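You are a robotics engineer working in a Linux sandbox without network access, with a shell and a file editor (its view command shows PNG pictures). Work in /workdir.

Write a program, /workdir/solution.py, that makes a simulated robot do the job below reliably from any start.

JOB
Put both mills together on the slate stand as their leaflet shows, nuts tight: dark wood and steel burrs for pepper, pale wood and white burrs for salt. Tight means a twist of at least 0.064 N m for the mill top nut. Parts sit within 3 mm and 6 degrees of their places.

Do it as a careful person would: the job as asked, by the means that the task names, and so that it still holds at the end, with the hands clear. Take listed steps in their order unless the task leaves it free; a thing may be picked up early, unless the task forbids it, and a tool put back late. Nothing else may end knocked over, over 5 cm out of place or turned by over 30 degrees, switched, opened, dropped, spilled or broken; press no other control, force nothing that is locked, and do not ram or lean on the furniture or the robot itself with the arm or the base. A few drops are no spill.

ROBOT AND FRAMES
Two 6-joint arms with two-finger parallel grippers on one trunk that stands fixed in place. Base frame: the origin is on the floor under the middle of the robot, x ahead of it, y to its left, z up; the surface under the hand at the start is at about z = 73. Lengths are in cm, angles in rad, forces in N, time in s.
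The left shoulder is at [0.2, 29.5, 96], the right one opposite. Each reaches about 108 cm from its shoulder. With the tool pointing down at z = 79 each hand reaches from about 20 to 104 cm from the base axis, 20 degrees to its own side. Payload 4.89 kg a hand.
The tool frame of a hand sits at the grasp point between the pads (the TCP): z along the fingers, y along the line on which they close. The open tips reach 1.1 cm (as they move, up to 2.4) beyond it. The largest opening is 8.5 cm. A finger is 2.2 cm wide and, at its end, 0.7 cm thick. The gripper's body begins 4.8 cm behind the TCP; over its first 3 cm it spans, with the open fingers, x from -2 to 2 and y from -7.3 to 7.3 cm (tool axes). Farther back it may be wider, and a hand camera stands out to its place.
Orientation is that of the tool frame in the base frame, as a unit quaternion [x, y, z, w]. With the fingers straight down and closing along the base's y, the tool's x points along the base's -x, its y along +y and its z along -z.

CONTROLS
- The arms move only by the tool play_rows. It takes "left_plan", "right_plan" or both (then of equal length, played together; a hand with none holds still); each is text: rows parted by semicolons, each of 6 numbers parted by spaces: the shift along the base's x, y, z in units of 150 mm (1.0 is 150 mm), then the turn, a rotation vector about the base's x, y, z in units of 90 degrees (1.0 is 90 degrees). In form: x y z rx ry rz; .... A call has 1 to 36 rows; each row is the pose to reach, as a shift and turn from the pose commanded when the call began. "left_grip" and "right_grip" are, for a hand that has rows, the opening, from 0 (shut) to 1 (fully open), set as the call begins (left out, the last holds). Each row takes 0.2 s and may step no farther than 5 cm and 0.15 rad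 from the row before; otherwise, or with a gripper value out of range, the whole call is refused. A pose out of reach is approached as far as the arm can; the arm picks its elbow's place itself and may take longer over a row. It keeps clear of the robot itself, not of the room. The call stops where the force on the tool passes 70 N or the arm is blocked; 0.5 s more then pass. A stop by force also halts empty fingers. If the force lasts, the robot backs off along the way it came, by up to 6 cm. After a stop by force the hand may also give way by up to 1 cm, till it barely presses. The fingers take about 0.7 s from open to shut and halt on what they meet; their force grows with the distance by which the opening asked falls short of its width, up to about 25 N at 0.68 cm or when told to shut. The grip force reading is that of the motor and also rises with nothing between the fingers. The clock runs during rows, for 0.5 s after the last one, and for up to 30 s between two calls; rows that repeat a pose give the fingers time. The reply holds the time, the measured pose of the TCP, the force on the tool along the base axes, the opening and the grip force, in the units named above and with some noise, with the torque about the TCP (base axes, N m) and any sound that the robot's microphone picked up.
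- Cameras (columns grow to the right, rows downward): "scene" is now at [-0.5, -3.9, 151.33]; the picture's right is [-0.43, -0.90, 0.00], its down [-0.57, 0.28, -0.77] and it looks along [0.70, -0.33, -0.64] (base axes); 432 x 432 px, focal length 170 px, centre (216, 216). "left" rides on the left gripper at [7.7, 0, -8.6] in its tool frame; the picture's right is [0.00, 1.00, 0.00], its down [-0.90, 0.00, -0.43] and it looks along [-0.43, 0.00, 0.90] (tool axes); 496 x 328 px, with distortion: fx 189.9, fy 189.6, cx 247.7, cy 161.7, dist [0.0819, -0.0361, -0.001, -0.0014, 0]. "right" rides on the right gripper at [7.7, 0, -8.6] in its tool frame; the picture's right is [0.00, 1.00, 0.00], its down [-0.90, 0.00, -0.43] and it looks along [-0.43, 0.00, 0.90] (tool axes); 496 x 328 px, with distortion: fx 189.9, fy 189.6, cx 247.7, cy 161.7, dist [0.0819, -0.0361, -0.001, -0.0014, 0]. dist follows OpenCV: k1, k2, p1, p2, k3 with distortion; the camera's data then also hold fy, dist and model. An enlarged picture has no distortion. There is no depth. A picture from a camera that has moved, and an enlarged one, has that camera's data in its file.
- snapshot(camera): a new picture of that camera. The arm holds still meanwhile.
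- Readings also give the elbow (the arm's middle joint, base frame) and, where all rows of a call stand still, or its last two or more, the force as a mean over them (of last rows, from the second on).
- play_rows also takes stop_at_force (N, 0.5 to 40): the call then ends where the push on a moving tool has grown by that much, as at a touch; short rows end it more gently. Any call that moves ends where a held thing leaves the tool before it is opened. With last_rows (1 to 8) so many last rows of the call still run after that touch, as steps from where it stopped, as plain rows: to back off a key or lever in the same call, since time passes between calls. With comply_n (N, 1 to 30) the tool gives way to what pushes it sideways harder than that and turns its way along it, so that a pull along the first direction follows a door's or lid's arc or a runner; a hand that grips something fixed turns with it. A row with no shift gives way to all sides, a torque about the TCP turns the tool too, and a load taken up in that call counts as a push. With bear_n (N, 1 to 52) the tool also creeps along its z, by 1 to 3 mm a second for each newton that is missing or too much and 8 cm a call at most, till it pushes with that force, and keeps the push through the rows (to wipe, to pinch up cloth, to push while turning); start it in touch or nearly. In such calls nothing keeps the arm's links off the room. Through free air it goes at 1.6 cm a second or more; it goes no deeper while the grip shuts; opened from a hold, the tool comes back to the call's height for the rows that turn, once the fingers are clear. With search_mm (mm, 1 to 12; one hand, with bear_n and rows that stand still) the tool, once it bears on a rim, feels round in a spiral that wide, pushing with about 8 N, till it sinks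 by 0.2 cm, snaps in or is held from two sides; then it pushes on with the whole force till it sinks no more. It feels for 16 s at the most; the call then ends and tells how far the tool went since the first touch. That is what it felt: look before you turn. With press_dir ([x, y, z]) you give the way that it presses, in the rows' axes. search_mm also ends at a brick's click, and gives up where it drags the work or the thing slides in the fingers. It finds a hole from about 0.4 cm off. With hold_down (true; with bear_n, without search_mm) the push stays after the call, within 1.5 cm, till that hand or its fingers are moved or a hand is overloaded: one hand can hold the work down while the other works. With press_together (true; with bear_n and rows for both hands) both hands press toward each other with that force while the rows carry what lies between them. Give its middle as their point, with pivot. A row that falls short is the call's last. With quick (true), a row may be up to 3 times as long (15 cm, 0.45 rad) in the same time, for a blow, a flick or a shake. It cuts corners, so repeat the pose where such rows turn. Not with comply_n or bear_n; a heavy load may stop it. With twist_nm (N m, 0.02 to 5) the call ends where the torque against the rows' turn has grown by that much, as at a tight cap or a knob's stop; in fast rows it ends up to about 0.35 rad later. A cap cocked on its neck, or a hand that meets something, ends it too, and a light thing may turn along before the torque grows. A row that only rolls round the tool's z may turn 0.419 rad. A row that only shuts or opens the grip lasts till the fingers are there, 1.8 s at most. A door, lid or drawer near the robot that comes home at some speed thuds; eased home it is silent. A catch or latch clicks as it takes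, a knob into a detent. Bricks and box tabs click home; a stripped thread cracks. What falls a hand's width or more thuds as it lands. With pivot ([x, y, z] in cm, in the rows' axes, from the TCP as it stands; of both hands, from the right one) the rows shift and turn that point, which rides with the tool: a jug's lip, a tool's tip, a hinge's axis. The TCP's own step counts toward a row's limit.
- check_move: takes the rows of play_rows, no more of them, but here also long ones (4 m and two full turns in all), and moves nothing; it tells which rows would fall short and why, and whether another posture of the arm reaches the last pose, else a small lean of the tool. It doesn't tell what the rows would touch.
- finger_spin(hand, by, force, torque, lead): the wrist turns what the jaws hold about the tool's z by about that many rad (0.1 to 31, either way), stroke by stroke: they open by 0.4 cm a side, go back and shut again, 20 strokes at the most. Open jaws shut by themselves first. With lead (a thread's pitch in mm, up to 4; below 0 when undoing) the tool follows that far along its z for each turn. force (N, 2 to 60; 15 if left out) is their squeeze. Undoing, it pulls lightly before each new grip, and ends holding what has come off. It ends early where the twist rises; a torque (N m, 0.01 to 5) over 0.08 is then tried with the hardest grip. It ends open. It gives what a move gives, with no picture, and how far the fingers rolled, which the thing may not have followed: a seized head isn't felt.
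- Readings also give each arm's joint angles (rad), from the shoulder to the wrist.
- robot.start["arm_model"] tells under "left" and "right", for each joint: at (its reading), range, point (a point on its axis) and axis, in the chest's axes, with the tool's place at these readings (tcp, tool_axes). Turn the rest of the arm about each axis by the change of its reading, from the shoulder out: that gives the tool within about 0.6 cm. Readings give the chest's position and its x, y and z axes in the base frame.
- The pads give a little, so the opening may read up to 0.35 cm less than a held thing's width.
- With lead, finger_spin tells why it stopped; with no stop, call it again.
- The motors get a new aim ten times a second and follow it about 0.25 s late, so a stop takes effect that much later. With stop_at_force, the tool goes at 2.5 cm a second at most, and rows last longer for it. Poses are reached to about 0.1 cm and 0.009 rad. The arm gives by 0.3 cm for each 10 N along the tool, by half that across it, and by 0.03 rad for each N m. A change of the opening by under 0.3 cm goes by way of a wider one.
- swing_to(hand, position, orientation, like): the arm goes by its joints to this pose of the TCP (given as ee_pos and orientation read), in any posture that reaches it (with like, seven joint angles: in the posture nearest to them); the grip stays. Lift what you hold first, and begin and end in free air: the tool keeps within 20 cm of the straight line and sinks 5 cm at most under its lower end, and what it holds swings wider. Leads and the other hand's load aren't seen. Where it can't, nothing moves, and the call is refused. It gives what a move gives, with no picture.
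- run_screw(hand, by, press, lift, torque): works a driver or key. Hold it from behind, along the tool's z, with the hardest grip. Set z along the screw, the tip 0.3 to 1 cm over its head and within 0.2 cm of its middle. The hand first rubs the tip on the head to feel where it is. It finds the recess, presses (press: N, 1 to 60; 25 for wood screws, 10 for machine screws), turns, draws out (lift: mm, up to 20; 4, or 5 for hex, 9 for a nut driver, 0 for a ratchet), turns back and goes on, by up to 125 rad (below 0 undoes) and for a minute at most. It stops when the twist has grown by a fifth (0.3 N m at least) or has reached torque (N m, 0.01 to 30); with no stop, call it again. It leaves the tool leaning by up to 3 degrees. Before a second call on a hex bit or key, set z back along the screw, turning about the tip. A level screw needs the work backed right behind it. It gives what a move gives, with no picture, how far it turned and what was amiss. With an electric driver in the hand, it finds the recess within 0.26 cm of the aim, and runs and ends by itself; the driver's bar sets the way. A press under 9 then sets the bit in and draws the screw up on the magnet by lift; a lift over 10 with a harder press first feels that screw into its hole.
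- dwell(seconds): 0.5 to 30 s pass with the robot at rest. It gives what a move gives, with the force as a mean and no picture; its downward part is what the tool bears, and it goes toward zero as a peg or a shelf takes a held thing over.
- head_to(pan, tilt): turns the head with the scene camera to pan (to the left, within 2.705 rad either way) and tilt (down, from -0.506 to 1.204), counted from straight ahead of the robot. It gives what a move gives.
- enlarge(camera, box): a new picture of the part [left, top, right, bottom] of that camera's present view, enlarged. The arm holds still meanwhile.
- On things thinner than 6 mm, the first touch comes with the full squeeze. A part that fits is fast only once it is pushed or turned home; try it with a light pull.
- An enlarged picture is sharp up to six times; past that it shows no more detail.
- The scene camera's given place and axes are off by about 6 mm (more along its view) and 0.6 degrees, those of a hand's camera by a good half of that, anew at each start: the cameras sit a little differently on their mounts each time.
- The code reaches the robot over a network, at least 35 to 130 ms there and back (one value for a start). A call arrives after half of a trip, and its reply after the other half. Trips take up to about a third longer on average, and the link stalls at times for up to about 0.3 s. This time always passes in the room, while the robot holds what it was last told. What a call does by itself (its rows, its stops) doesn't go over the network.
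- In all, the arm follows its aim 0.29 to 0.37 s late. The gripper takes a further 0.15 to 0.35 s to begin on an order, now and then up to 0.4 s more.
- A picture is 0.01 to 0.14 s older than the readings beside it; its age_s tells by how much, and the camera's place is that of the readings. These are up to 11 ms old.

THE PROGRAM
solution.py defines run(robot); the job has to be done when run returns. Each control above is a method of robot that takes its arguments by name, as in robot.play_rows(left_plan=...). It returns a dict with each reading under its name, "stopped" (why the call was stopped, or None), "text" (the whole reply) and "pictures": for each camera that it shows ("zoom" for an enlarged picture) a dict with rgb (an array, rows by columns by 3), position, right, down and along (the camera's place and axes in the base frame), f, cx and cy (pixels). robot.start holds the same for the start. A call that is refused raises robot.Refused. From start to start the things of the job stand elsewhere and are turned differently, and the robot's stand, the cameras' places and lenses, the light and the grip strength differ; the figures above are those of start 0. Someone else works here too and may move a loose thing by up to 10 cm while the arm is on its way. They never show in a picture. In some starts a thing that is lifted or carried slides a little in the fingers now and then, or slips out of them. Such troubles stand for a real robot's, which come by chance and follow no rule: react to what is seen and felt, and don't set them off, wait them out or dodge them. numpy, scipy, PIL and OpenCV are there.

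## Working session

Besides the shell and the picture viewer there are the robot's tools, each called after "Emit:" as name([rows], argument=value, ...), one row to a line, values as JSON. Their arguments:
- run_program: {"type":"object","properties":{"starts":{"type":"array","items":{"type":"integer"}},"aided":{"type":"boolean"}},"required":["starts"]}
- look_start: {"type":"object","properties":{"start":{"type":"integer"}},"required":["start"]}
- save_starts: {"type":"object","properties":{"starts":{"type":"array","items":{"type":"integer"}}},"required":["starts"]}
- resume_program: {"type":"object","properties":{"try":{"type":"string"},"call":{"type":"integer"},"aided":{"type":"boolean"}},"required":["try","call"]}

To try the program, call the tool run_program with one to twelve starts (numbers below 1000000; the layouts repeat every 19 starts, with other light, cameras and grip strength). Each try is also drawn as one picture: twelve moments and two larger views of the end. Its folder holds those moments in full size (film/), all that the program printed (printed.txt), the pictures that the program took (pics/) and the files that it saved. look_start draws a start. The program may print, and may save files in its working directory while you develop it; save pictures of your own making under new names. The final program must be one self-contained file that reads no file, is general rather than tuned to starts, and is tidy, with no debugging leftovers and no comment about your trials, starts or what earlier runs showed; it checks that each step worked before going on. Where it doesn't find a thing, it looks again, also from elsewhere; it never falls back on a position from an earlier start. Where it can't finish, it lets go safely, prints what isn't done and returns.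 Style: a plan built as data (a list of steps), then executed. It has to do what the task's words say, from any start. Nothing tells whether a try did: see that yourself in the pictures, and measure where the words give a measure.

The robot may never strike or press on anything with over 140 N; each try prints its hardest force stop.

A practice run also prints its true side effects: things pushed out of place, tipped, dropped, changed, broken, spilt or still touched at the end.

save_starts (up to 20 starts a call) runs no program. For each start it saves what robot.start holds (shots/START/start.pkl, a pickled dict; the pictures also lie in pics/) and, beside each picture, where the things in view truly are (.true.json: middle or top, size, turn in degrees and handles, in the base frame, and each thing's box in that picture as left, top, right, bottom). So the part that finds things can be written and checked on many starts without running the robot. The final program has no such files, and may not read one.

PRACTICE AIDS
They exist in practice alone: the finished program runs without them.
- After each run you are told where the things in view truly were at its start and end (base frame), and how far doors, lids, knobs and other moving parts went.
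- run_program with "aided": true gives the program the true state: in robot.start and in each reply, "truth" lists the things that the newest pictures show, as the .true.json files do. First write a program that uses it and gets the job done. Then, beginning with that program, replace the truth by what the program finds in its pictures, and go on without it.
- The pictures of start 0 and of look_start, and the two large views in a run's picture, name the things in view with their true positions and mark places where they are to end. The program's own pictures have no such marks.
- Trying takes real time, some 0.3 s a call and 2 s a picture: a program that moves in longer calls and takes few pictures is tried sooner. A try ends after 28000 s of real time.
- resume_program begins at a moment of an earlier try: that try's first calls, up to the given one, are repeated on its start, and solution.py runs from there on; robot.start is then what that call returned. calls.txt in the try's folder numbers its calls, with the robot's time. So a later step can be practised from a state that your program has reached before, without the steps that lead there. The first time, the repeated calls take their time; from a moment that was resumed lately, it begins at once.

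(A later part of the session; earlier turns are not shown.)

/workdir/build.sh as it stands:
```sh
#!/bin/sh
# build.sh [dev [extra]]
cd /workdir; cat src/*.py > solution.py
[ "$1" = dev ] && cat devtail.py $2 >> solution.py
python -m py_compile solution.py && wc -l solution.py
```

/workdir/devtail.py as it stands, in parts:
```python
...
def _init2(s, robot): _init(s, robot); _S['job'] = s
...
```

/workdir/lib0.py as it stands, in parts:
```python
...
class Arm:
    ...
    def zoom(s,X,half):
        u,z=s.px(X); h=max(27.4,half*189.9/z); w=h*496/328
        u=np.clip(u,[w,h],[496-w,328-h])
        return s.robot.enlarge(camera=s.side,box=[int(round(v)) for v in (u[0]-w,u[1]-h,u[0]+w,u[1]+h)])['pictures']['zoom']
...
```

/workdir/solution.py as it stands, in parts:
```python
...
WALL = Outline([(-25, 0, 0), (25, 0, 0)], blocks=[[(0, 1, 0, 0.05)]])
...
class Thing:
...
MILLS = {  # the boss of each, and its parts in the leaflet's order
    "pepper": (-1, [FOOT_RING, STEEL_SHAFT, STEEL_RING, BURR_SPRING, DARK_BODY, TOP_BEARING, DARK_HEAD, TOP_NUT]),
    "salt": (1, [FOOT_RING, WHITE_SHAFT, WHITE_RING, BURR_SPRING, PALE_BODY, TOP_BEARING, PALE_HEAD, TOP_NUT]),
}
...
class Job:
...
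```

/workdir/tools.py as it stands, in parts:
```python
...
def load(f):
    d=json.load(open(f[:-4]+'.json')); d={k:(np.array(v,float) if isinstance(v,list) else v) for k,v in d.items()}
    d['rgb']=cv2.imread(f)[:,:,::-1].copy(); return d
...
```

Emit:
run_program(starts=[120,122,123,124,125,126,128,130,131,132,133,139])

```text
start 120: the program ran to its end; ended at 1442 s after 531 calls; force stops 0; side effects: none; picture: runs/021_start120/film.png
truly, at the start (base frame, cm): slate mill stand middle [66.2, -22.7, 74.6], turned -100.0 degrees; foot ring middle [54.0, -33.6, 73.8], turned 174.0 degrees; steel burr ring middle [75.0, 4.4, 73.6], turned 9.0 degrees; burr spring middle [65.2, -37.2, 74.1], turned -11.0 degrees; pepper mill body middle [77.7, 15.9, 76.8], turned 124.0 degrees; top bearing middle [71.4, -2.9, 73.8], turned 111.0 degrees; pepper mill head middle [44.5, -5.8, 74.7], turned -39.0 degrees; foot ring middle [60.8, -5.2, 73.8], turned -165.0 degrees; ceramic burr shaft middle [77.9, -29.3, 80.3], turned -90.0 degrees; ceramic burr ring middle [51.3, -16.0, 73.6], turned 95.0 degrees; burr spring middle [73.9, -59.3, 74.1], turned 59.0 degrees; salt mill body middle [71.7, -45.1, 76.8], turned -99.0 degrees; top bearing middle [38.4, -50.9, 73.8], turned -18.0 degrees; salt mill head middle [53.9, -44.4, 74.7], turned -16.0 degrees; mill top nut middle [45.7, -18.2, 73.8], turned -7.0 degrees; mill top nut middle [43.1, -27.3, 73.8], turned -119.0 degrees
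truly, at the end (base frame, cm): slate mill stand middle [66.2, -22.7, 74.6], turned -100.0 degrees; foot ring middle [67.0, -18.2, 76.2], turned 178.0 degrees; steel burr ring middle [67.0, -18.2, 77.1], turned 20.0 degrees; burr spring middle [67.1, -18.3, 78.8], turned -36.0 degrees; pepper mill body middle [67.0, -18.3, 80.8], turned 128.0 degrees; top bearing middle [67.1, -18.3, 84.6], turned 117.0 degrees; pepper mill head middle [67.1, -18.3, 86.3], turned -37.0 degrees; foot ring middle [65.3, -27.3, 76.2], turned -153.0 degrees; ceramic burr shaft middle [65.4, -27.3, 82.2], turned -108.0 degrees; ceramic burr ring middle [65.4, -27.3, 77.1], turned 100.0 degrees; burr spring middle [65.3, -27.3, 78.8], turned -13.0 degrees; salt mill body middle [65.4, -27.3, 80.8], turned -79.0 degrees; top bearing middle [65.4, -27.3, 84.6], turned -55.0 degrees; salt mill head middle [65.4, -27.3, 86.3], turned -11.0 degrees; mill top nut middle [65.4, -27.3, 88.8], turned -2.0 degrees; mill top nut middle [67.0, -18.2, 88.8], turned -121.0 degrees
Trying again: the foot ring is not in its place.
Both mills are together and their nuts are tight.

start 122: the program ran to its end; ended at 1421 s after 543 calls; force stops 0; side effects: none; picture: runs/021_start122/film.png
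truly, at the start (base frame, cm): slate mill stand middle [64.5, -28.0, 74.6], turned -90.0 degrees; foot ring middle [57.5, 13.2, 73.8], turned 175.0 degrees; steel burr shaft middle [75.6, -23.2, 80.3], turned -86.0 degrees; steel burr ring middle [84.3, 5.4, 73.6], turned 6.0 degrees; burr spring middle [72.7, -36.4, 74.1], turned 6.0 degrees; pepper mill body middle [40.5, -26.8, 76.8], turned 160.0 degrees; top bearing middle [65.9, -6.7, 73.8], turned 114.0 degrees; pepper mill head middle [67.0, 11.2, 74.7], turned 150.0 degrees; foot ring middle [56.8, -10.0, 73.8], turned -138.0 degrees; ceramic burr shaft middle [76.7, -33.7, 80.3], turned -90.0 degrees; ceramic burr ring middle [68.4, -13.3, 73.6], turned 73.0 degrees; burr spring middle [61.6, -45.1, 74.1], turned -147.0 degrees; salt mill body middle [47.5, -48.8, 76.8], turned 73.0 degrees; top bearing middle [48.8, -32.2, 73.8], turned -6.0 degrees; salt mill head middle [48.7, -40.6, 74.7], turned 56.0 degrees; mill top nut middle [52.0, 0.7, 73.8], turned 171.0 degrees
truly, at the end (base frame, cm): slate mill stand middle [64.5, -28.0, 74.6], turned -90.0 degrees; foot ring middle [64.4, -23.4, 76.2], turned -180.0 degrees; steel burr shaft middle [64.5, -23.4, 82.2], turned -98.0 degrees; steel burr ring middle [64.5, -23.4, 77.1], turned 19.0 degrees; burr spring middle [64.6, -32.5, 78.8], turned -4.0 degrees; pepper mill body middle [64.5, -23.4, 80.8], turned 165.0 degrees; top bearing middle [64.5, -23.4, 84.6], turned 120.0 degrees; pepper mill head middle [64.5, -23.4, 86.3], turned -141.0 degrees; foot ring middle [64.5, -32.5, 76.2], turned -135.0 degrees; ceramic burr shaft middle [64.5, -32.6, 82.2], turned -98.0 degrees; ceramic burr ring middle [64.5, -32.6, 77.1], turned 111.0 degrees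; burr spring middle [64.5, -23.3, 78.8], turned -136.0 degrees; salt mill body middle [64.6, -32.6, 80.8], turned 79.0 degrees; top bearing middle [64.5, -32.6, 84.6], turned -4.0 degrees; salt mill head middle [64.6, -32.6, 86.3], turned 57.0 degrees; mill top nut middle [64.5, -23.4, 88.8], turned 168.0 degrees
Trying again: the steel burr ring slipped out of the fingers.
Trying again: the dark head slipped out of the fingers.
Both mills are together and their nuts are tight.

start 123: the program ran to its end; ended at 1357 s after 554 calls; force stops 0; side effects: none; picture: runs/021_start123/film.png
truly, at the start (base frame, cm): slate mill stand middle [52.6, -31.0, 74.6], turned 3.0 degrees; foot ring middle [58.1, -14.2, 73.8], turned -121.0 degrees; steel burr shaft middle [74.9, -33.1, 80.3], turned -88.0 degrees; steel burr ring middle [68.1, -44.9, 73.6], turned -81.0 degrees; burr spring middle [62.9, -8.1, 74.1], turned 36.0 degrees; pepper mill body middle [75.7, -16.9, 76.8], turned -180.0 degrees; top bearing middle [69.9, -11.3, 73.8], turned 73.0 degrees; pepper mill head middle [38.2, -28.1, 74.7], turned 63.0 degrees; foot ring middle [54.1, -50.1, 73.8], turned 172.0 degrees; ceramic burr shaft middle [76.0, -45.1, 80.3], turned -89.0 degrees; ceramic burr ring middle [67.0, -35.1, 73.6], turned 113.0 degrees; burr spring middle [68.7, -52.4, 74.1], turned -18.0 degrees; salt mill body middle [55.1, -66.6, 76.8], turned 151.0 degrees; top bearing middle [68.9, -59.6, 73.8], turned -113.0 degrees; salt mill head middle [82.6, -66.0, 74.7], turned 75.0 degrees; mill top nut middle [67.3, -1.7, 73.8], turned 127.0 degrees
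truly, at the end (base frame, cm): slate mill stand middle [52.6, -31.0, 74.6], turned 3.0 degrees; foot ring middle [57.2, -30.8, 76.2], turned -119.0 degrees; steel burr shaft middle [48.0, -31.2, 82.2], turned -95.0 degrees; steel burr ring middle [48.0, -31.2, 77.1], turned -70.0 degrees; burr spring middle [57.1, -30.7, 78.8], turned 92.0 degrees; pepper mill body middle [48.0, -31.2, 80.8], turned 154.0 degrees; top bearing middle [48.0, -31.2, 84.6], turned 86.0 degrees; pepper mill head middle [48.0, -31.2, 86.3], turned 53.0 degrees; foot ring middle [47.9, -31.2, 76.2], turned 173.0 degrees; ceramic burr shaft middle [57.2, -30.8, 82.2], turned -93.0 degrees; ceramic burr ring middle [57.2, -30.8, 77.1], turned 108.0 degrees; burr spring middle [48.0, -31.2, 78.8], turned -47.0 degrees; salt mill body middle [57.1, -30.8, 80.8], turned 127.0 degrees; top bearing middle [57.1, -30.8, 84.6], turned -100.0 degrees; salt mill head middle [57.1, -30.8, 86.3], turned 166.0 degrees; mill top nut middle [48.0, -31.2, 88.8], turned 127.0 degrees
Trying again: the fingers missed the spring.
Both mills are together and their nuts are tight.

start 124: the program ran to its end; ended at 1245 s after 471 calls; force stops 0; side effects: none; picture: runs/021_start124/film.png
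truly, at the start (base frame, cm): slate mill stand middle [60.8, -28.7, 74.6], turned -83.0 degrees; foot ring middle [45.3, -22.3, 73.8], turned -106.0 degrees; steel burr shaft middle [70.7, -23.6, 80.3], turned -92.0 degrees; steel burr ring middle [35.5, -20.0, 73.6], turned 148.0 degrees; burr spring middle [47.1, -28.0, 74.1], turned 126.0 degrees; pepper mill body middle [70.4, -6.5, 76.8], turned 18.0 degrees; top bearing middle [71.7, 9.5, 73.8], turned 128.0 degrees; pepper mill head middle [49.2, -3.3, 74.7], turned -108.0 degrees; foot ring middle [44.1, -44.5, 73.8], turned -102.0 degrees; ceramic burr shaft middle [71.2, -34.6, 80.3], turned -94.0 degrees; ceramic burr ring middle [59.8, -14.1, 73.6], turned 11.0 degrees; burr spring middle [72.0, -49.8, 74.1], turned -58.0 degrees; salt mill body middle [69.0, -57.2, 76.8], turned 1.0 degrees; top bearing middle [66.9, -51.2, 73.8], turned 16.0 degrees; salt mill head middle [35.9, -27.7, 74.7], turned -124.0 degrees; mill top nut middle [58.3, -6.7, 73.8], turned -83.0 degrees
truly, at the end (base frame, cm): slate mill stand middle [60.8, -28.7, 74.6], turned -83.0 degrees; foot ring middle [61.4, -33.3, 76.2], turned -96.0 degrees; steel burr shaft middle [60.2, -24.2, 82.2], turned -90.0 degrees; steel burr ring middle [60.3, -24.2, 77.1], turned 173.0 degrees; burr spring middle [60.3, -24.1, 78.8], turned 120.0 degrees; pepper mill body middle [60.2, -24.2, 80.8], turned 24.0 degrees; top bearing middle [60.2, -24.2, 84.6], turned 138.0 degrees; pepper mill head middle [60.2, -24.2, 86.3], turned -94.0 degrees; foot ring middle [60.2, -24.2, 76.2], turned -97.0 degrees; ceramic burr shaft middle [61.4, -33.3, 82.2], turned -90.0 degrees; ceramic burr ring middle [61.4, -33.3, 77.1], turned 38.0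 degrees; burr spring middle [61.4, -33.3, 78.8], turned -112.0 degrees; salt mill body middle [61.4, -33.3, 80.8], turned 60.0 degrees; top bearing middle [61.4, -33.3, 84.6], turned 51.0 degrees; salt mill head middle [61.4, -33.3, 86.3], turned -120.0 degrees; mill top nut middle [60.2, -24.2, 88.8], turned -84.0 degrees
Trying again: the dark head slipped out of the fingers.
Both mills are together and their nuts are tight.

start 125: the program ran to its end; ended at 1357 s after 488 calls; force stops 0; side effects: none; picture: runs/021_start125/film.png
truly, at the start (base frame, cm): slate mill stand middle [47.1, -24.6, 74.6], turned 4.0 degrees; foot ring middle [61.3, -10.9, 73.8], turned -22.0 degrees; steel burr shaft middle [71.7, -22.3, 80.3], turned -90.0 degrees; steel burr ring middle [66.9, -3.7, 73.6], turned 7.0 degrees; burr spring middle [63.2, -42.7, 74.1], turned -103.0 degrees; pepper mill body middle [62.3, 6.2, 76.8], turned -13.0 degrees; top bearing middle [42.9, -1.6, 73.8], turned 74.0 degrees; pepper mill head middle [45.0, -10.3, 74.7], turned -81.0 degrees; foot ring middle [48.3, -41.3, 73.8], turned -102.0 degrees; ceramic burr shaft middle [71.7, -33.7, 80.3], turned -90.0 degrees; ceramic burr ring middle [64.8, -19.1, 73.6], turned -17.0 degrees; burr spring middle [48.2, -55.5, 74.1], turned 7.0 degrees; salt mill body middle [68.5, -59.0, 76.8], turned 119.0 degrees; top bearing middle [57.5, -37.7, 73.8], turned -122.0 degrees; salt mill head middle [38.4, -45.2, 74.7], turned 81.0 degrees; mill top nut middle [78.4, -1.2, 73.8], turned -156.0 degrees
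truly, at the end (base frame, cm): slate mill stand middle [47.1, -24.6, 74.6], turned 4.0 degrees; foot ring middle [51.7, -24.4, 76.2], turned -17.0 degrees; steel burr shaft middle [42.5, -24.9, 82.2], turned -94.0 degrees; steel burr ring middle [42.4, -24.9, 77.1], turned 18.0 degrees; burr spring middle [42.5, -24.9, 78.8], turned -151.0 degrees; pepper mill body middle [42.4, -25.0, 80.8], turned -38.0 degrees; top bearing middle [42.4, -24.9, 84.6], turned 82.0 degrees; pepper mill head middle [42.4, -24.9, 86.3], turned -76.0 degrees; foot ring middle [42.4, -24.9, 76.2], turned -93.0 degrees; ceramic burr shaft middle [51.6, -24.3, 82.2], turned -94.0 degrees; ceramic burr ring middle [51.7, -24.3, 77.1], turned -4.0 degrees; burr spring middle [51.6, -24.3, 78.8], turned -41.0 degrees; salt mill body middle [51.7, -24.4, 80.8], turned 175.0 degrees; top bearing middle [51.6, -24.3, 84.6], turned -115.0 degrees; salt mill head middle [51.6, -24.4, 86.3], turned 85.0 degrees; mill top nut middle [51.6, -24.3, 88.8], turned -153.0 degrees
Trying again: the foot ring slipped out of the fingers.
Both mills are together and their nuts are tight.

start 126: the program ran to its end; ended at 1332 s after 492 calls; force stops 0; side effects: none; picture: runs/021_start126/film.png
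truly, at the start (base frame, cm): slate mill stand middle [61.7, -28.1, 74.6], turned -88.0 degrees; foot ring middle [70.3, -2.0, 73.8], turned 95.0 degrees; steel burr shaft middle [72.3, -17.3, 80.3], turned -93.0 degrees; steel burr ring middle [52.5, -3.0, 73.6], turned 14.0 degrees; burr spring middle [52.6, -25.2, 74.1], turned 149.0 degrees; pepper mill body middle [60.6, 15.2, 76.8], turned 120.0 degrees; top bearing middle [30.1, -13.7, 73.8], turned -34.0 degrees; pepper mill head middle [39.1, -25.2, 74.7], turned -93.0 degrees; foot ring middle [60.4, -46.6, 73.8], turned -27.0 degrees; ceramic burr shaft middle [71.1, -28.7, 80.3], turned -89.0 degrees; ceramic burr ring middle [51.5, -52.2, 73.6], turned 49.0 degrees; burr spring middle [64.4, -3.5, 74.1], turned 111.0 degrees; salt mill body middle [71.4, -47.0, 76.8], turned -1.0 degrees; top bearing middle [44.5, -44.6, 73.8], turned 25.0 degrees; salt mill head middle [65.8, -54.3, 74.7], turned 175.0 degrees; mill top nut middle [47.0, -34.2, 73.8], turned -8.0 degrees
truly, at the end (base frame, cm): slate mill stand middle [61.7, -28.1, 74.6], turned -88.0 degrees; foot ring middle [61.5, -23.5, 76.2], turned 137.0 degrees; steel burr shaft middle [61.6, -23.5, 82.2], turned -96.0 degrees; steel burr ring middle [61.6, -23.5, 77.1], turned 12.0 degrees; burr spring middle [61.8, -32.7, 78.8], turned 128.0 degrees; pepper mill body middle [61.6, -23.5, 80.8], turned 125.0 degrees; top bearing middle [61.6, -23.5, 84.6], turned -22.0 degrees; pepper mill head middle [61.6, -23.5, 86.3], turned -89.0 degrees; foot ring middle [61.8, -32.8, 76.2], turned 44.0 degrees; ceramic burr shaft middle [61.8, -32.7, 82.2], turned -96.0 degrees; ceramic burr ring middle [61.8, -32.7, 77.1], turned 3.0 degrees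; burr spring middle [61.5, -23.5, 78.8], turned 90.0 degrees; salt mill body middle [61.8, -32.7, 80.8], turned 29.0 degrees; top bearing middle [61.8, -32.7, 84.6], turned 31.0 degrees; salt mill head middle [61.8, -32.7, 86.3], turned 84.0 degrees; mill top nut middle [61.8, -32.7, 88.8], turned -10.0 degrees
Trying again: the foot ring slipped out of the fingers.
Both mills are together and their nuts are tight.

start 128: the program ran to its end; ended at 1219 s after 427 calls; force stops 0; side effects: none; picture: runs/021_start128/film.png
truly, at the start (base frame, cm): slate mill stand middle [65.8, -19.2, 74.6], turned -82.0 degrees; foot ring middle [61.7, 17.0, 73.8], turned -108.0 degrees; steel burr shaft middle [77.4, -14.5, 80.3], turned -91.0 degrees; steel burr ring middle [60.6, -5.5, 73.6], turned -25.0 degrees; burr spring middle [56.1, -31.3, 74.1], turned 123.0 degrees; pepper mill body middle [62.8, 2.4, 76.8], turned 95.0 degrees; top bearing middle [46.2, -3.5, 73.8], turned 162.0 degrees; pepper mill head middle [61.1, -33.7, 74.7], turned -3.0 degrees; foot ring middle [51.2, -9.9, 73.8], turned -88.0 degrees; ceramic burr shaft middle [76.7, -28.7, 80.3], turned -90.0 degrees; ceramic burr ring middle [70.4, -39.0, 73.6], turned -166.0 degrees; burr spring middle [61.0, -45.7, 74.1], turned 94.0 degrees; salt mill body middle [53.1, -53.8, 76.8], turned -113.0 degrees; top bearing middle [38.6, -31.2, 73.8], turned 155.0 degrees; salt mill head middle [78.9, -47.1, 74.7], turned 66.0 degrees; mill top nut middle [46.6, -16.0, 73.8], turned -66.0 degrees
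truly, at the end (base frame, cm): slate mill stand middle [65.8, -19.2, 74.6], turned -82.0 degrees; foot ring middle [66.4, -23.7, 76.2], turned -102.0 degrees; steel burr shaft middle [65.2, -14.7, 82.2], turned -89.0 degrees; steel burr ring middle [65.2, -14.7, 77.1], turned 45.0 degrees; burr spring middle [65.3, -14.7, 78.8], turned 154.0 degrees; pepper mill body middle [65.3, -14.6, 80.8], turned 99.0 degrees; top bearing middle [65.2, -14.6, 84.6], turned 173.0 degrees; pepper mill head middle [65.2, -14.6, 86.3], turned -19.0 degrees; foot ring middle [65.2, -14.7, 76.2], turned -82.0 degrees; ceramic burr shaft middle [66.4, -23.7, 82.2], turned -90.0 degrees; ceramic burr ring middle [66.4, -23.7, 77.1], turned -170.0 degrees; burr spring middle [66.4, -23.7, 78.8], turned 107.0 degrees; salt mill body middle [66.4, -23.7, 80.8], turned -38.0 degrees; top bearing middle [66.4, -23.7, 84.6], turned 161.0 degrees; salt mill head middle [66.4, -23.7, 86.3], turned 126.0 degrees; mill top nut middle [65.2, -14.7, 88.8], turned -65.0 degrees
Both mills are together and their nuts are tight.

start 130: the program ran to its end; ended at 1269 s after 505 calls; force stops 0; side effects: none; picture: runs/021_start130/film.png
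truly, at the start (base frame, cm): slate mill stand middle [61.6, -36.2, 74.6], turned -94.0 degrees; foot ring middle [54.9, -12.7, 73.8], turned -138.0 degrees; steel burr shaft middle [70.6, -26.0, 80.3], turned -90.0 degrees; steel burr ring middle [68.4, -4.6, 73.6], turned -74.0 degrees; burr spring middle [59.6, -51.0, 74.1], turned 137.0 degrees; pepper mill body middle [77.2, -7.7, 76.8], turned -120.0 degrees; top bearing middle [59.5, 7.7, 73.8], turned 161.0 degrees; pepper mill head middle [33.7, -11.3, 74.7], turned 70.0 degrees; foot ring middle [48.1, -22.6, 73.8], turned 77.0 degrees; ceramic burr shaft middle [71.6, -40.8, 80.3], turned -94.0 degrees; ceramic burr ring middle [50.0, -36.9, 73.6], turned 162.0 degrees; burr spring middle [67.4, -58.1, 74.1], turned 1.0 degrees; salt mill body middle [45.2, -46.8, 76.8], turned -137.0 degrees; top bearing middle [62.6, -56.2, 73.8], turned 150.0 degrees; salt mill head middle [36.5, -57.5, 74.7], turned 2.0 degrees; mill top nut middle [34.3, -20.9, 73.8], turned 83.0 degrees
truly, at the end (base frame, cm): slate mill stand middle [61.6, -36.2, 74.6], turned -94.0 degrees; foot ring middle [61.2, -40.7, 76.2], turned -133.0 degrees; steel burr shaft middle [61.9, -31.6, 82.2], turned -102.0 degrees; steel burr ring middle [61.9, -31.6, 77.1], turned -74.0 degrees; burr spring middle [61.9, -31.6, 78.8], turned 156.0 degrees; pepper mill body middle [61.9, -31.6, 80.8], turned -115.0 degrees; top bearing middle [61.9, -31.5, 84.6], turned 170.0 degrees; pepper mill head middle [61.9, -31.5, 86.3], turned 76.0 degrees; foot ring middle [61.9, -31.6, 76.2], turned 82.0 degrees; ceramic burr shaft middle [61.2, -40.7, 82.2], turned -102.0 degrees; ceramic burr ring middle [61.2, -40.7, 77.1], turned 168.0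 degrees; burr spring middle [61.3, -40.7, 78.8], turned 2.0 degrees; salt mill body middle [61.2, -40.7, 80.8], turned -132.0 degrees; top bearing middle [61.2, -40.7, 84.6], turned 158.0 degrees; salt mill head middle [61.2, -40.7, 86.3], turned 13.0 degrees; mill top nut middle [61.2, -40.7, 88.8], turned 68.0 degrees
Trying again: the fingers missed the top nut.
Both mills are together and their nuts are tight.

start 131: the program ran to its end; ended at 1294 s after 493 calls; force stops 0; side effects: none; picture: runs/021_start131/film.png
truly, at the start (base frame, cm): slate mill stand middle [65.3, -20.0, 74.6], turned -96.0 degrees; foot ring middle [67.2, -34.3, 73.8], turned 8.0 degrees; steel burr shaft middle [76.2, -15.3, 80.3], turned -89.0 degrees; steel burr ring middle [45.0, 5.6, 73.6], turned -165.0 degrees; burr spring middle [79.0, -20.1, 74.1], turned 101.0 degrees; pepper mill body middle [63.3, 4.6, 76.8], turned 76.0 degrees; top bearing middle [56.2, 1.8, 73.8], turned -59.0 degrees; pepper mill head middle [48.6, -6.8, 74.7], turned 133.0 degrees; foot ring middle [50.8, -17.0, 73.8], turned 68.0 degrees; ceramic burr shaft middle [76.7, -32.8, 80.3], turned -87.0 degrees; ceramic burr ring middle [50.2, -49.6, 73.6], turned -107.0 degrees; burr spring middle [76.1, -57.7, 74.1], turned 100.0 degrees; salt mill body middle [60.8, -42.7, 76.8], turned -108.0 degrees; top bearing middle [50.9, -24.8, 73.8], turned 121.0 degrees; salt mill head middle [48.9, -34.3, 74.7], turned -8.0 degrees; mill top nut middle [51.3, 16.3, 73.8], turned -67.0 degrees
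truly, at the end (base frame, cm): slate mill stand middle [65.3, -20.0, 74.6], turned -96.0 degrees; foot ring middle [64.7, -24.5, 76.2], turned -37.0 degrees; steel burr shaft middle [65.8, -15.4, 82.2], turned -104.0 degrees; steel burr ring middle [65.8, -15.4, 77.1], turned -169.0 degrees; pepper mill body middle [65.8, -15.4, 80.8], turned 81.0 degrees; top bearing middle [64.7, -24.6, 84.6], turned -45.0 degrees; pepper mill head middle [65.8, -15.4, 86.3], turned 135.0 degrees; foot ring middle [65.8, -15.4, 76.2], turned 78.0 degrees; ceramic burr shaft middle [64.7, -24.5, 82.2], turned -104.0 degrees; ceramic burr ring middle [64.7, -24.5, 77.1], turned -164.0 degrees; burr spring middle [64.8, -24.6, 78.8], turned 8.0 degrees; salt mill body middle [64.7, -24.5, 80.8], turned -103.0 degrees; top bearing middle [65.8, -15.4, 84.6], turned 133.0 degrees; salt mill head middle [64.7, -24.6, 86.3], turned -7.0 degrees; mill top nut middle [65.8, -15.4, 88.8], turned -74.0 degrees; mill top nut middle [64.7, -24.5, 88.8], turned 52.0 degrees
Trying again: the fingers missed the foot ring.
Both mills are together and their nuts are tight.

start 132: the program ran to its end; ended at 1330 s after 489 calls; force stops 0; side effects: none; picture: runs/021_start132/film.png
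truly, at the start (base frame, cm): slate mill stand middle [62.7, -35.7, 74.6], turned -93.0 degrees; foot ring middle [47.9, -37.6, 73.8], turned -91.0 degrees; steel burr shaft middle [71.7, -32.3, 80.3], turned -90.0 degrees; steel burr ring middle [39.0, -38.2, 73.6], turned -34.0 degrees; burr spring middle [63.9, -5.9, 74.1], turned 91.0 degrees; pepper mill body middle [66.7, -12.7, 76.8], turned -126.0 degrees; top bearing middle [42.3, -28.9, 73.8], turned 176.0 degrees; pepper mill head middle [47.5, -17.4, 74.7], turned -42.0 degrees; foot ring middle [40.8, -66.5, 73.8], turned 150.0 degrees; ceramic burr shaft middle [71.7, -43.7, 80.3], turned -90.0 degrees; ceramic burr ring middle [57.9, -18.4, 73.6], turned 80.0 degrees; burr spring middle [56.7, -23.3, 74.1], turned -24.0 degrees; salt mill body middle [44.3, -52.4, 76.8], turned 163.0 degrees; top bearing middle [53.5, -46.7, 73.8], turned -157.0 degrees; salt mill head middle [63.8, -51.9, 74.7], turned 60.0 degrees; mill top nut middle [37.5, -13.1, 73.8], turned -131.0 degrees
truly, at the end (base frame, cm): slate mill stand middle [62.7, -35.7, 74.6], turned -93.0 degrees; foot ring middle [63.0, -31.0, 76.2], turned -86.0 degrees; steel burr shaft middle [63.0, -31.1, 82.2], turned -98.0 degrees; steel burr ring middle [63.0, -31.0, 77.1], turned -28.0 degrees; burr spring middle [63.0, -31.0, 78.8], turned 63.0 degrees; pepper mill body middle [63.0, -31.1, 80.8], turned -121.0 degrees; top bearing middle [63.0, -31.1, 84.6], turned 180.0 degrees; pepper mill head middle [63.0, -31.0, 86.3], turned -39.0 degrees; foot ring middle [62.5, -40.2, 76.2], turned 155.0 degrees; ceramic burr shaft middle [62.5, -40.3, 82.2], turned -101.0 degrees; ceramic burr ring middle [62.5, -40.2, 77.1], turned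 62.0 degrees; burr spring middle [62.5, -40.2, 78.8], turned -15.0 degrees; salt mill body middle [62.5, -40.2, 80.8], turned 167.0 degrees; top bearing middle [62.5, -40.3, 84.6], turned -151.0 degrees; salt mill head middle [62.5, -40.3, 86.3], turned 64.0 degrees; mill top nut middle [63.0, -31.1, 88.8], turned -131.0 degrees
Both mills are together and their nuts are tight.

start 133: the program ran to its end; ended at 1309 s after 512 calls; force stops 0; side effects: none; picture: runs/021_start133/film.png
truly, at the start (base frame, cm): slate mill stand middle [66.5, -23.3, 74.6], turned -96.0 degrees; foot ring middle [60.2, -4.5, 73.8], turned -52.0 degrees; steel burr shaft middle [78.4, -11.5, 80.3], turned -85.0 degrees; steel burr ring middle [62.4, 4.5, 73.6], turned -76.0 degrees; burr spring middle [55.8, 13.3, 73.6], turned 3.0 degrees; pepper mill body middle [52.5, 3.9, 76.8], turned 72.0 degrees; top bearing middle [69.6, -7.7, 73.8], turned 70.0 degrees; pepper mill head middle [76.5, 7.4, 74.7], turned -17.0 degrees; foot ring middle [41.5, -46.5, 73.8], turned 132.0 degrees; ceramic burr shaft middle [78.1, -31.7, 80.3], turned -90.0 degrees; ceramic burr ring middle [56.3, -20.7, 73.6], turned -128.0 degrees; burr spring middle [51.7, -56.2, 74.1], turned -77.0 degrees; salt mill body middle [82.7, -47.6, 76.8], turned 177.0 degrees; top bearing middle [55.9, -49.3, 73.8], turned 117.0 degrees; salt mill head middle [60.9, -40.5, 74.7], turned -41.0 degrees; mill top nut middle [49.4, -23.1, 73.8], turned 92.0 degrees
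truly, at the end (base frame, cm): slate mill stand middle [66.5, -23.3, 74.6], turned -96.0 degrees; foot ring middle [66.9, -18.7, 76.2], turned -48.0 degrees; steel burr ring middle [66.9, -18.7, 77.1], turned -78.0 degrees; burr spring middle [66.1, -27.8, 78.8], turned -119.0 degrees; pepper mill body middle [66.9, -18.7, 80.8], turned 78.0 degrees; top bearing middle [66.9, -18.7, 84.6], turned 76.0 degrees; pepper mill head middle [66.9, -18.7, 86.3], turned -13.0 degrees; foot ring middle [66.0, -27.8, 76.2], turned 117.0 degrees; ceramic burr shaft middle [66.0, -27.8, 82.2], turned -103.0 degrees; ceramic burr ring middle [66.0, -27.8, 77.1], turned -123.0 degrees; burr spring middle [66.9, -18.7, 78.8], turned -2.0 degrees; salt mill body middle [66.1, -27.9, 80.8], turned -146.0 degrees; top bearing middle [66.0, -27.9, 84.6], turned -160.0 degrees; salt mill head middle [66.0, -27.9, 86.3], turned -41.0 degrees; mill top nut middle [66.9, -18.7, 88.8], turned 88.0 degrees; mill top nut middle [66.0, -27.8, 88.8], turned -171.0 degrees
Both mills are together and their nuts are tight.

start 139: the program ran to its end; ended at 1401 s after 575 calls; force stops 0; side effects: none; picture: runs/021_start139/film.png
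truly, at the start (base frame, cm): slate mill stand middle [66.2, -22.7, 74.6], turned -100.0 degrees; foot ring middle [54.0, -33.6, 73.8], turned 174.0 degrees; steel burr shaft middle [77.5, -16.3, 80.3], turned -89.0 degrees; steel burr ring middle [75.0, 4.4, 73.6], turned 9.0 degrees; burr spring middle [65.2, -37.2, 74.1], turned -11.0 degrees; pepper mill body middle [77.7, 15.9, 76.8], turned 124.0 degrees; top bearing middle [71.4, -2.9, 73.8], turned 111.0 degrees; pepper mill head middle [44.5, -5.8, 74.7], turned -39.0 degrees; foot ring middle [60.8, -5.2, 73.8], turned -165.0 degrees; ceramic burr shaft middle [77.9, -29.3, 80.3], turned -90.0 degrees; ceramic burr ring middle [51.3, -16.0, 73.6], turned 95.0 degrees; burr spring middle [73.9, -59.3, 74.1], turned 59.0 degrees; salt mill body middle [71.7, -45.1, 76.8], turned -99.0 degrees; top bearing middle [38.4, -50.9, 73.8], turned -18.0 degrees; salt mill head middle [53.9, -44.4, 74.7], turned -16.0 degrees; mill top nut middle [45.7, -18.2, 73.8], turned -7.0 degrees
truly, at the end (base frame, cm): slate mill stand middle [66.2, -22.7, 74.6], turned -100.0 degrees; foot ring middle [65.4, -27.3, 76.2], turned 178.0 degrees; steel burr ring middle [67.1, -18.2, 77.1], turned 22.0 degrees; burr spring middle [67.0, -18.2, 78.8], turned 18.0 degrees; pepper mill body middle [67.1, -18.2, 80.8], turned 129.0 degrees; top bearing middle [67.1, -18.2, 84.6], turned 115.0 degrees; pepper mill head middle [67.1, -18.2, 86.3], turned -36.0 degrees; foot ring middle [67.0, -18.2, 76.2], turned -160.0 degrees; ceramic burr shaft middle [65.4, -27.3, 82.2], turned -108.0 degrees; ceramic burr ring middle [65.4, -27.3, 77.1], turned 103.0 degrees; burr spring middle [65.4, -27.3, 78.8], turned 140.0 degrees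; salt mill body middle [65.4, -27.3, 80.8], turned -55.0 degrees; salt mill head middle [65.4, -27.3, 86.3], turned -13.0 degrees; mill top nut middle [65.4, -27.3, 88.8], turned -9.0 degrees; mill top nut middle [67.1, -18.2, 88.8], turned -121.0 degrees; pepper shaft holder middle [77.4, -12.8, 74.4], turned -89.0 degrees
Trying again: the fingers missed the white burr ring.
Both mills are together and their nuts are tight.
```

```bash
cd /workdir; S="120 122 123 124 125 126 128 130 131 132 133 139"; for s in $S; do echo -n "$s: "; grep -B1 finger_spin runs/021_start$s/calls.txt | awk '/finger_spin/{printf "%.0fs ", $2-t} {t=$2}'; cmp solution.py runs/021_start$s/solution.py && echo same; done; python - $S <<'E'
import sys,glob,os,cv2,numpy as np
ims=[]
for s in sys.argv[1:]:
    fs=sorted(glob.glob(f'/workdir/runs/021_start{s}/pics/*zoom.png'),key=lambda f:int(os.path.basename(f).split('_')[0]))
    L=[l.split() for l in open(f'/workdir/runs/021_start{s}/calls.txt')]
    F=dict(zip([int(l[0]) for l in L if l[3]=='enlarge'],fs)); sp=[int(l[0]) for l in L if l[3]=='finger_spin']
    for c in (sp[2],sp[-1]):
        im=cv2.resize(cv2.imread(F[min(k for k in F if k>c)]),(248,164),interpolation=cv2.INTER_AREA); cv2.putText(im,s,(4,18),0,0.6,(0,0,255),2); ims.append(im)
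cv2.imwrite('/tmp/a.png',np.vstack([np.hstack(ims[i:i+6]) for i in range(0,24,6)]))
E
```

```text
120: 68s 64s 36s 68s 64s 35s same
122: 65s 62s 35s 63s 61s 35s same
123: 65s 62s 34s 64s 63s 35s same
124: 66s 64s 34s 64s 64s 36s same
125: 66s 64s 36s 66s 65s 37s same
126: 64s 63s 34s 64s 62s 34s same
128: 66s 65s 36s 66s 64s 37s same
130: 64s 61s 34s 65s 62s 34s same
131: 65s 64s 36s 65s 63s 36s same
132: 68s 65s 36s 69s 65s 36s same
133: 64s 63s 36s 65s 63s 35s same
139: 65s 63s 35s 65s 62s 35s same
```

View /tmp/a.png

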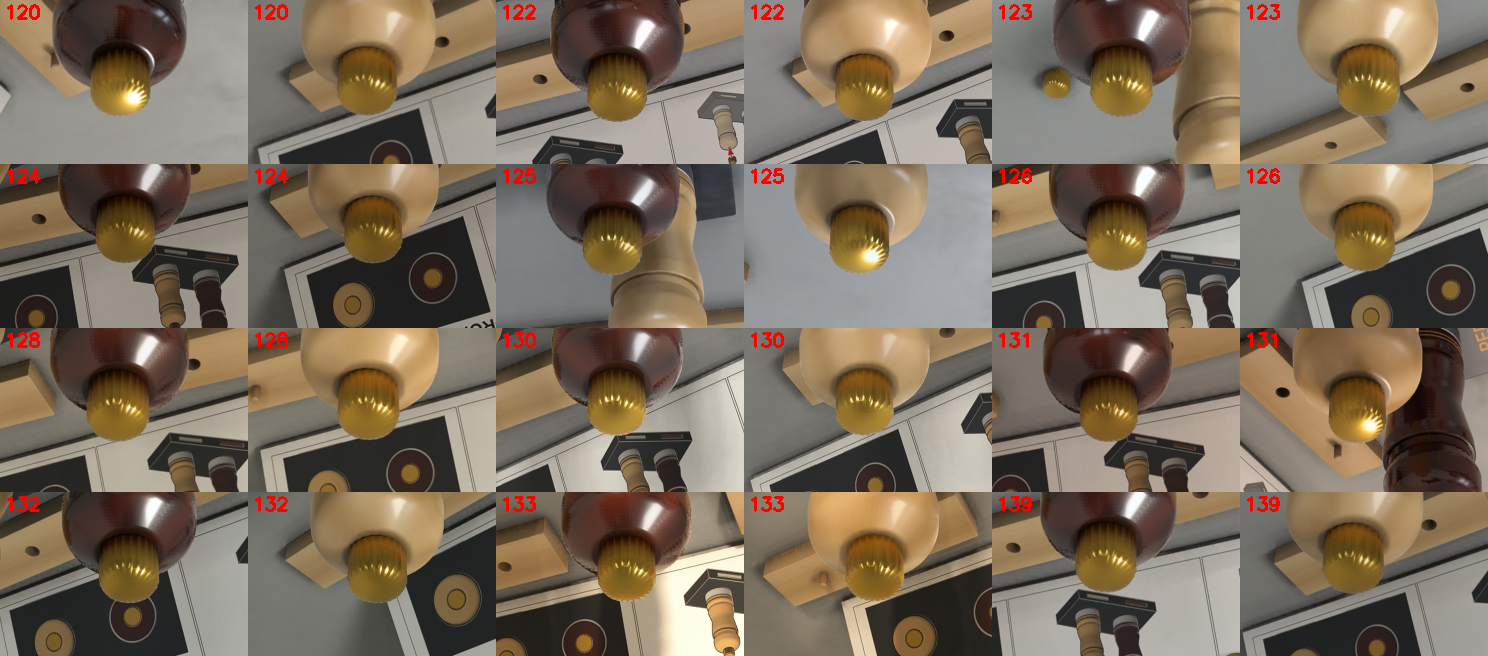

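View /workdir/runs/021_start139/film.png

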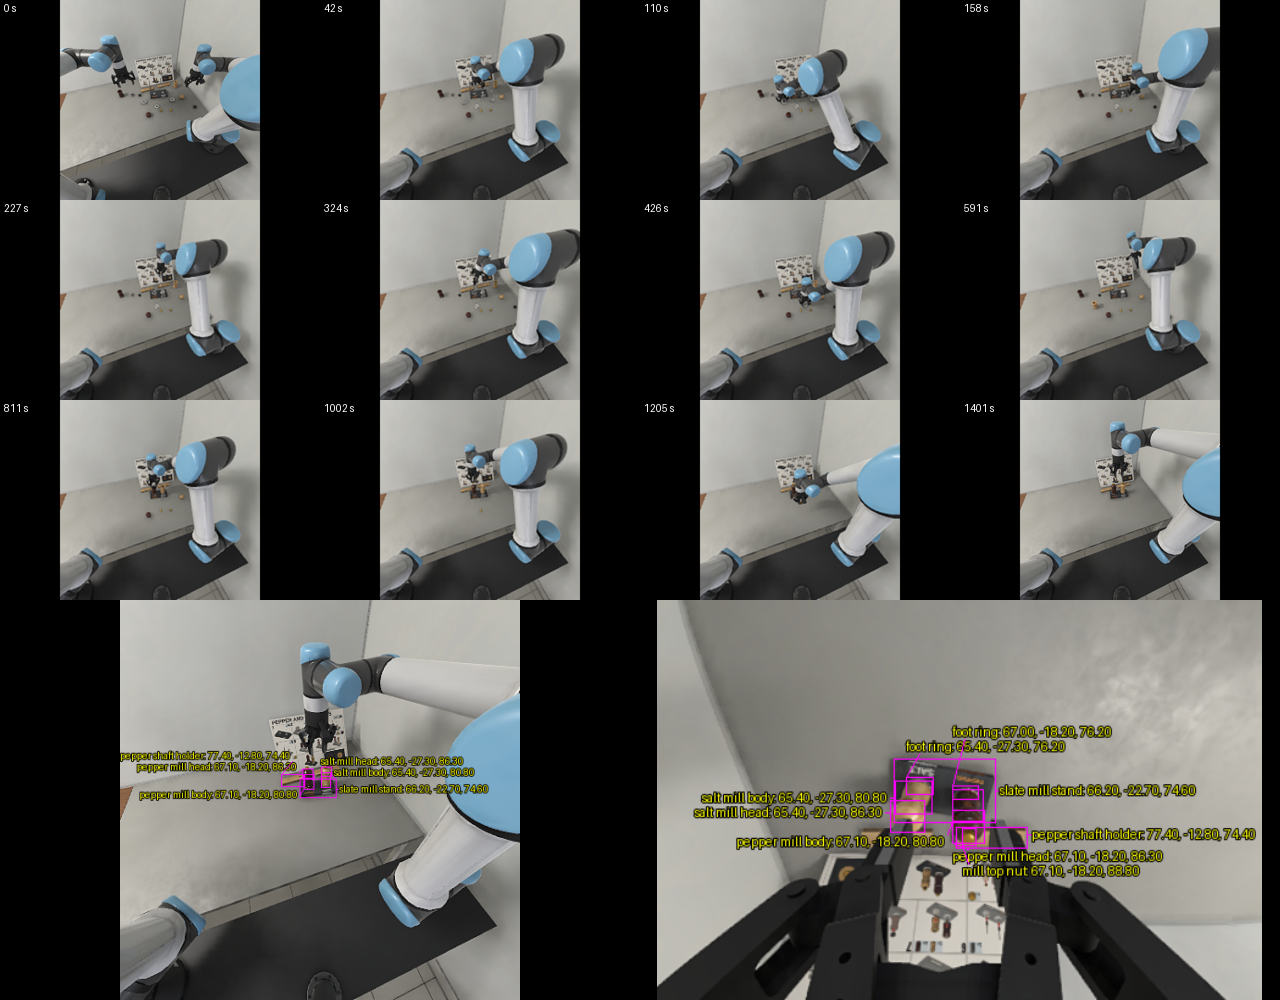

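```bash
cd /workdir; python - <<'E'
import pickle,numpy as np
D=pickle.load(open('state120.pkl','rb'))
def L(x): return x.tolist() if isinstance(x,np.ndarray) else [L(y) for y in x] if isinstance(x,(list,tuple)) else x
open('resume120.py','w').write(f'''

_D = {L(D)!r}
_plan = make_plan
def make_plan(): return _plan()[11:12] + _plan()[-1:]
def _init3(s, robot):
    _init2(s, robot); B = s.bench; A = np.array; K = {{k.name: k for _, ks in MILLS.values() for k in ks}}
    for x, (o, f, ok) in zip([B.leaflet, B.stand, *B.holders], _D): x.origin, x.frame, x.sure = A(o), A(f), ok
    B.loose = [Thing(K[n].shape, A(o), A(f), K[n], ok, n == 'pale body') for n, o, f, ok in _D[4]]
    B.walls = [Thing(WALL, A(o), A(f), sure=True) for o, f in _D[5]]; s.hand.mount = A(_D[6])
    B.fitted = {{side: kinds[:5 if side < 0 else 4] for side, kinds in MILLS.values()}}
    s.last_seen = next(p for p in B.loose if p.exact)
Job.__init__ = _init3
''')
E
./build.sh dev resume120.py
```

```text
1867 solution.py
```

Emit:
resume_program(try="020_start120", call=436)

```text
start 120: the program ran to its end; ended at 1122 s after 58 calls; force stops 0; side effects: none; picture: runs/022_start120/film.png
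truly, at the start (base frame, cm): slate mill stand middle [66.2, -22.7, 74.6], turned -100.0 degrees; foot ring middle [54.0, -33.6, 73.8], turned 174.0 degrees; steel burr ring middle [75.0, 4.4, 73.6], turned 9.0 degrees; burr spring middle [65.2, -37.2, 74.1], turned -11.0 degrees; pepper mill body middle [77.7, 15.9, 76.8], turned 124.0 degrees; top bearing middle [71.4, -2.9, 73.8], turned 111.0 degrees; pepper mill head middle [44.5, -5.8, 74.7], turned -39.0 degrees; foot ring middle [60.8, -5.2, 73.8], turned -165.0 degrees; ceramic burr shaft middle [77.9, -29.3, 80.3], turned -90.0 degrees; ceramic burr ring middle [51.3, -16.0, 73.6], turned 95.0 degrees; burr spring middle [73.9, -59.3, 74.1], turned 59.0 degrees; salt mill body middle [71.7, -45.1, 76.8], turned -99.0 degrees; top bearing middle [38.4, -50.9, 73.8], turned -18.0 degrees; salt mill head middle [53.9, -44.4, 74.7], turned -16.0 degrees; mill top nut middle [45.7, -18.2, 73.8], turned -7.0 degrees; mill top nut middle [43.1, -27.3, 73.8], turned -119.0 degrees
truly, at the end (base frame, cm): slate mill stand middle [66.2, -22.7, 74.6], turned -100.0 degrees; foot ring middle [65.4, -27.3, 76.2], turned 178.0 degrees; steel burr shaft middle [67.1, -18.2, 82.2], turned -102.0 degrees; steel burr ring middle [67.1, -18.2, 77.1], turned 18.0 degrees; burr spring middle [67.0, -18.3, 78.8], turned 0.0 degrees; pepper mill body middle [67.1, -18.2, 80.8], turned -145.0 degrees; top bearing middle [71.4, -2.9, 73.8], turned 111.0 degrees; pepper mill head middle [44.5, -5.8, 74.7], turned -39.0 degrees; foot ring middle [67.1, -18.2, 76.2], turned -161.0 degrees; ceramic burr shaft middle [65.4, -27.3, 82.2], turned -100.0 degrees; ceramic burr ring middle [65.4, -27.4, 77.1], turned 104.0 degrees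; burr spring middle [65.4, -27.4, 78.8], turned 159.0 degrees; salt mill body middle [65.5, -27.4, 80.8], turned 109.0 degrees; top bearing middle [38.4, -50.9, 73.8], turned -18.0 degrees; salt mill head middle [53.9, -44.4, 74.7], turned -16.0 degrees; mill top nut middle [45.7, -18.2, 73.8], turned -7.0 degrees
Both mills are together and their nuts are tight.
```

```bash
cd /workdir; cp sol_021.py solution.py; cmp solution.py runs/021_start139/solution.py && echo "final restored"; d=$(ls -d runs/022* | tail -1); echo $d; grep -vE "let_go|_accept  \(\) " $d/log.txt | sed -E 's/ +/ /g' | cut -c1-200
```

```text
final restored
runs/022_start120
[0 t0] fit 1 pale body
[0 t0] find pale body 1
[0 t0] choose pale body [ 65.39 -27.29 77. ]
[0 t0] choose -> (G[c3.0 <pale body [71.44 -8.21 75.45] z-0.02> pose[74.95 -8.18 77.17][181. -10.] pitch81], False) cpu7
[0 t0] take G[c3.0 <pale body [71.44 -8.21 75.45] z-0.02> pose[74.95 -8.18 77.17][181. -10.] pitch81]
[4 t987] play_rows {'right_grip': 0.7023529411764705} [76.0, -8.24, 83.57] w 5.99 gf 0.0 f [-0.2, 0.4, -0.4] m [0.02, -0.04, 0.0] {}
[11 t1000] play_rows {'right_grip': 0.47882352941176465} [74.84, -8.28, 77.17] w 4.74 gf 32.9 f [-0.5, 0.3, 0.5] m [-0.02, -0.01, -0.02] {}
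[12 t1002] fit -> False cpu7
[12 t1002] fit 1 pale body
[12 t1002] set_down 
[20 t1030] play_rows {'right_grip': 0.6988235294117647} [58.68, 3.49, 81.1] w 6.0 gf 0.1 f [0.7, 0.2, 0.4] m [0.04, 0.02, -0.03] {}
[21 t1032] examine <pale body [57.97 3.83 76.8 ] z1.00>
[27 t1046] inspect <pale body [57.97 3.83 76.8 ] z1.00> (, ) -> <pale body [58.68 3.11 76.8 ] z1.00> cpu1
[27 t1046] find pale body 1
[27 t1046] choose pale body [ 65.39 -27.29 77. ]
[27 t1046] choose -> (G[c2.0 <pale body [58.68 3.11 76.8 ] z1.00> pose[58.61 3.11 80.14][ 0. -25.] pitch-25], True) cpu3
[27 t1046] take G[c2.0 <pale body [58.68 3.11 76.8 ] z1.00> pose[58.61 3.11 80.14][ 0. -25.] pitch-25]
[30 t1057] play_rows {'right_grip': 0.7023529411764705} [55.84, 3.1, 86.12] w 6.0 gf 0.0 f [0.0, 0.6, -0.2] m [-0.02, -0.01, 0.04] {}
[39 t1073] play_rows {'right_grip': 0.47882352941176465} [58.54, 3.03, 80.16] w 4.68 gf 27.0 f [-0.4, -1.1, -0.8] m [0.0, 0.0, 0.02] {}
[40 t1075] insert 1
[43 t1086] follow_slide 
[52 t1109] play_rows {'stop_at_force': 5} [65.3, -27.42, 84.17] w 4.62 gf 26.8 f [-0.5, -0.5, 0.8] m [0.06, -0.08, 0.0] stopped in row 30 (right hand): the force on the tool changed by as much as was 
[53 t1112] play_rows {'right_grip': 0.6847058823529412} [65.3, -27.42, 84.17] w 5.89 gf 0.1 f [0.2, -1.1, 0.1] m [-0.01, 0.02, 0.0] {}
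[54 t1114] seated <pale body [ 65.39 -27.29 80.8 ] z1.00> 1
[57 t1119] seated -> True cpu0
[57 t1119] fit -> True cpu5
[57 t1119] clear_hands 
[58 t1122] clear_hands -> True cpu0
[58 t1122] PRINT Both mills are together and their nuts are tight.
[58 t1122] END MB 122 cpu 14
```

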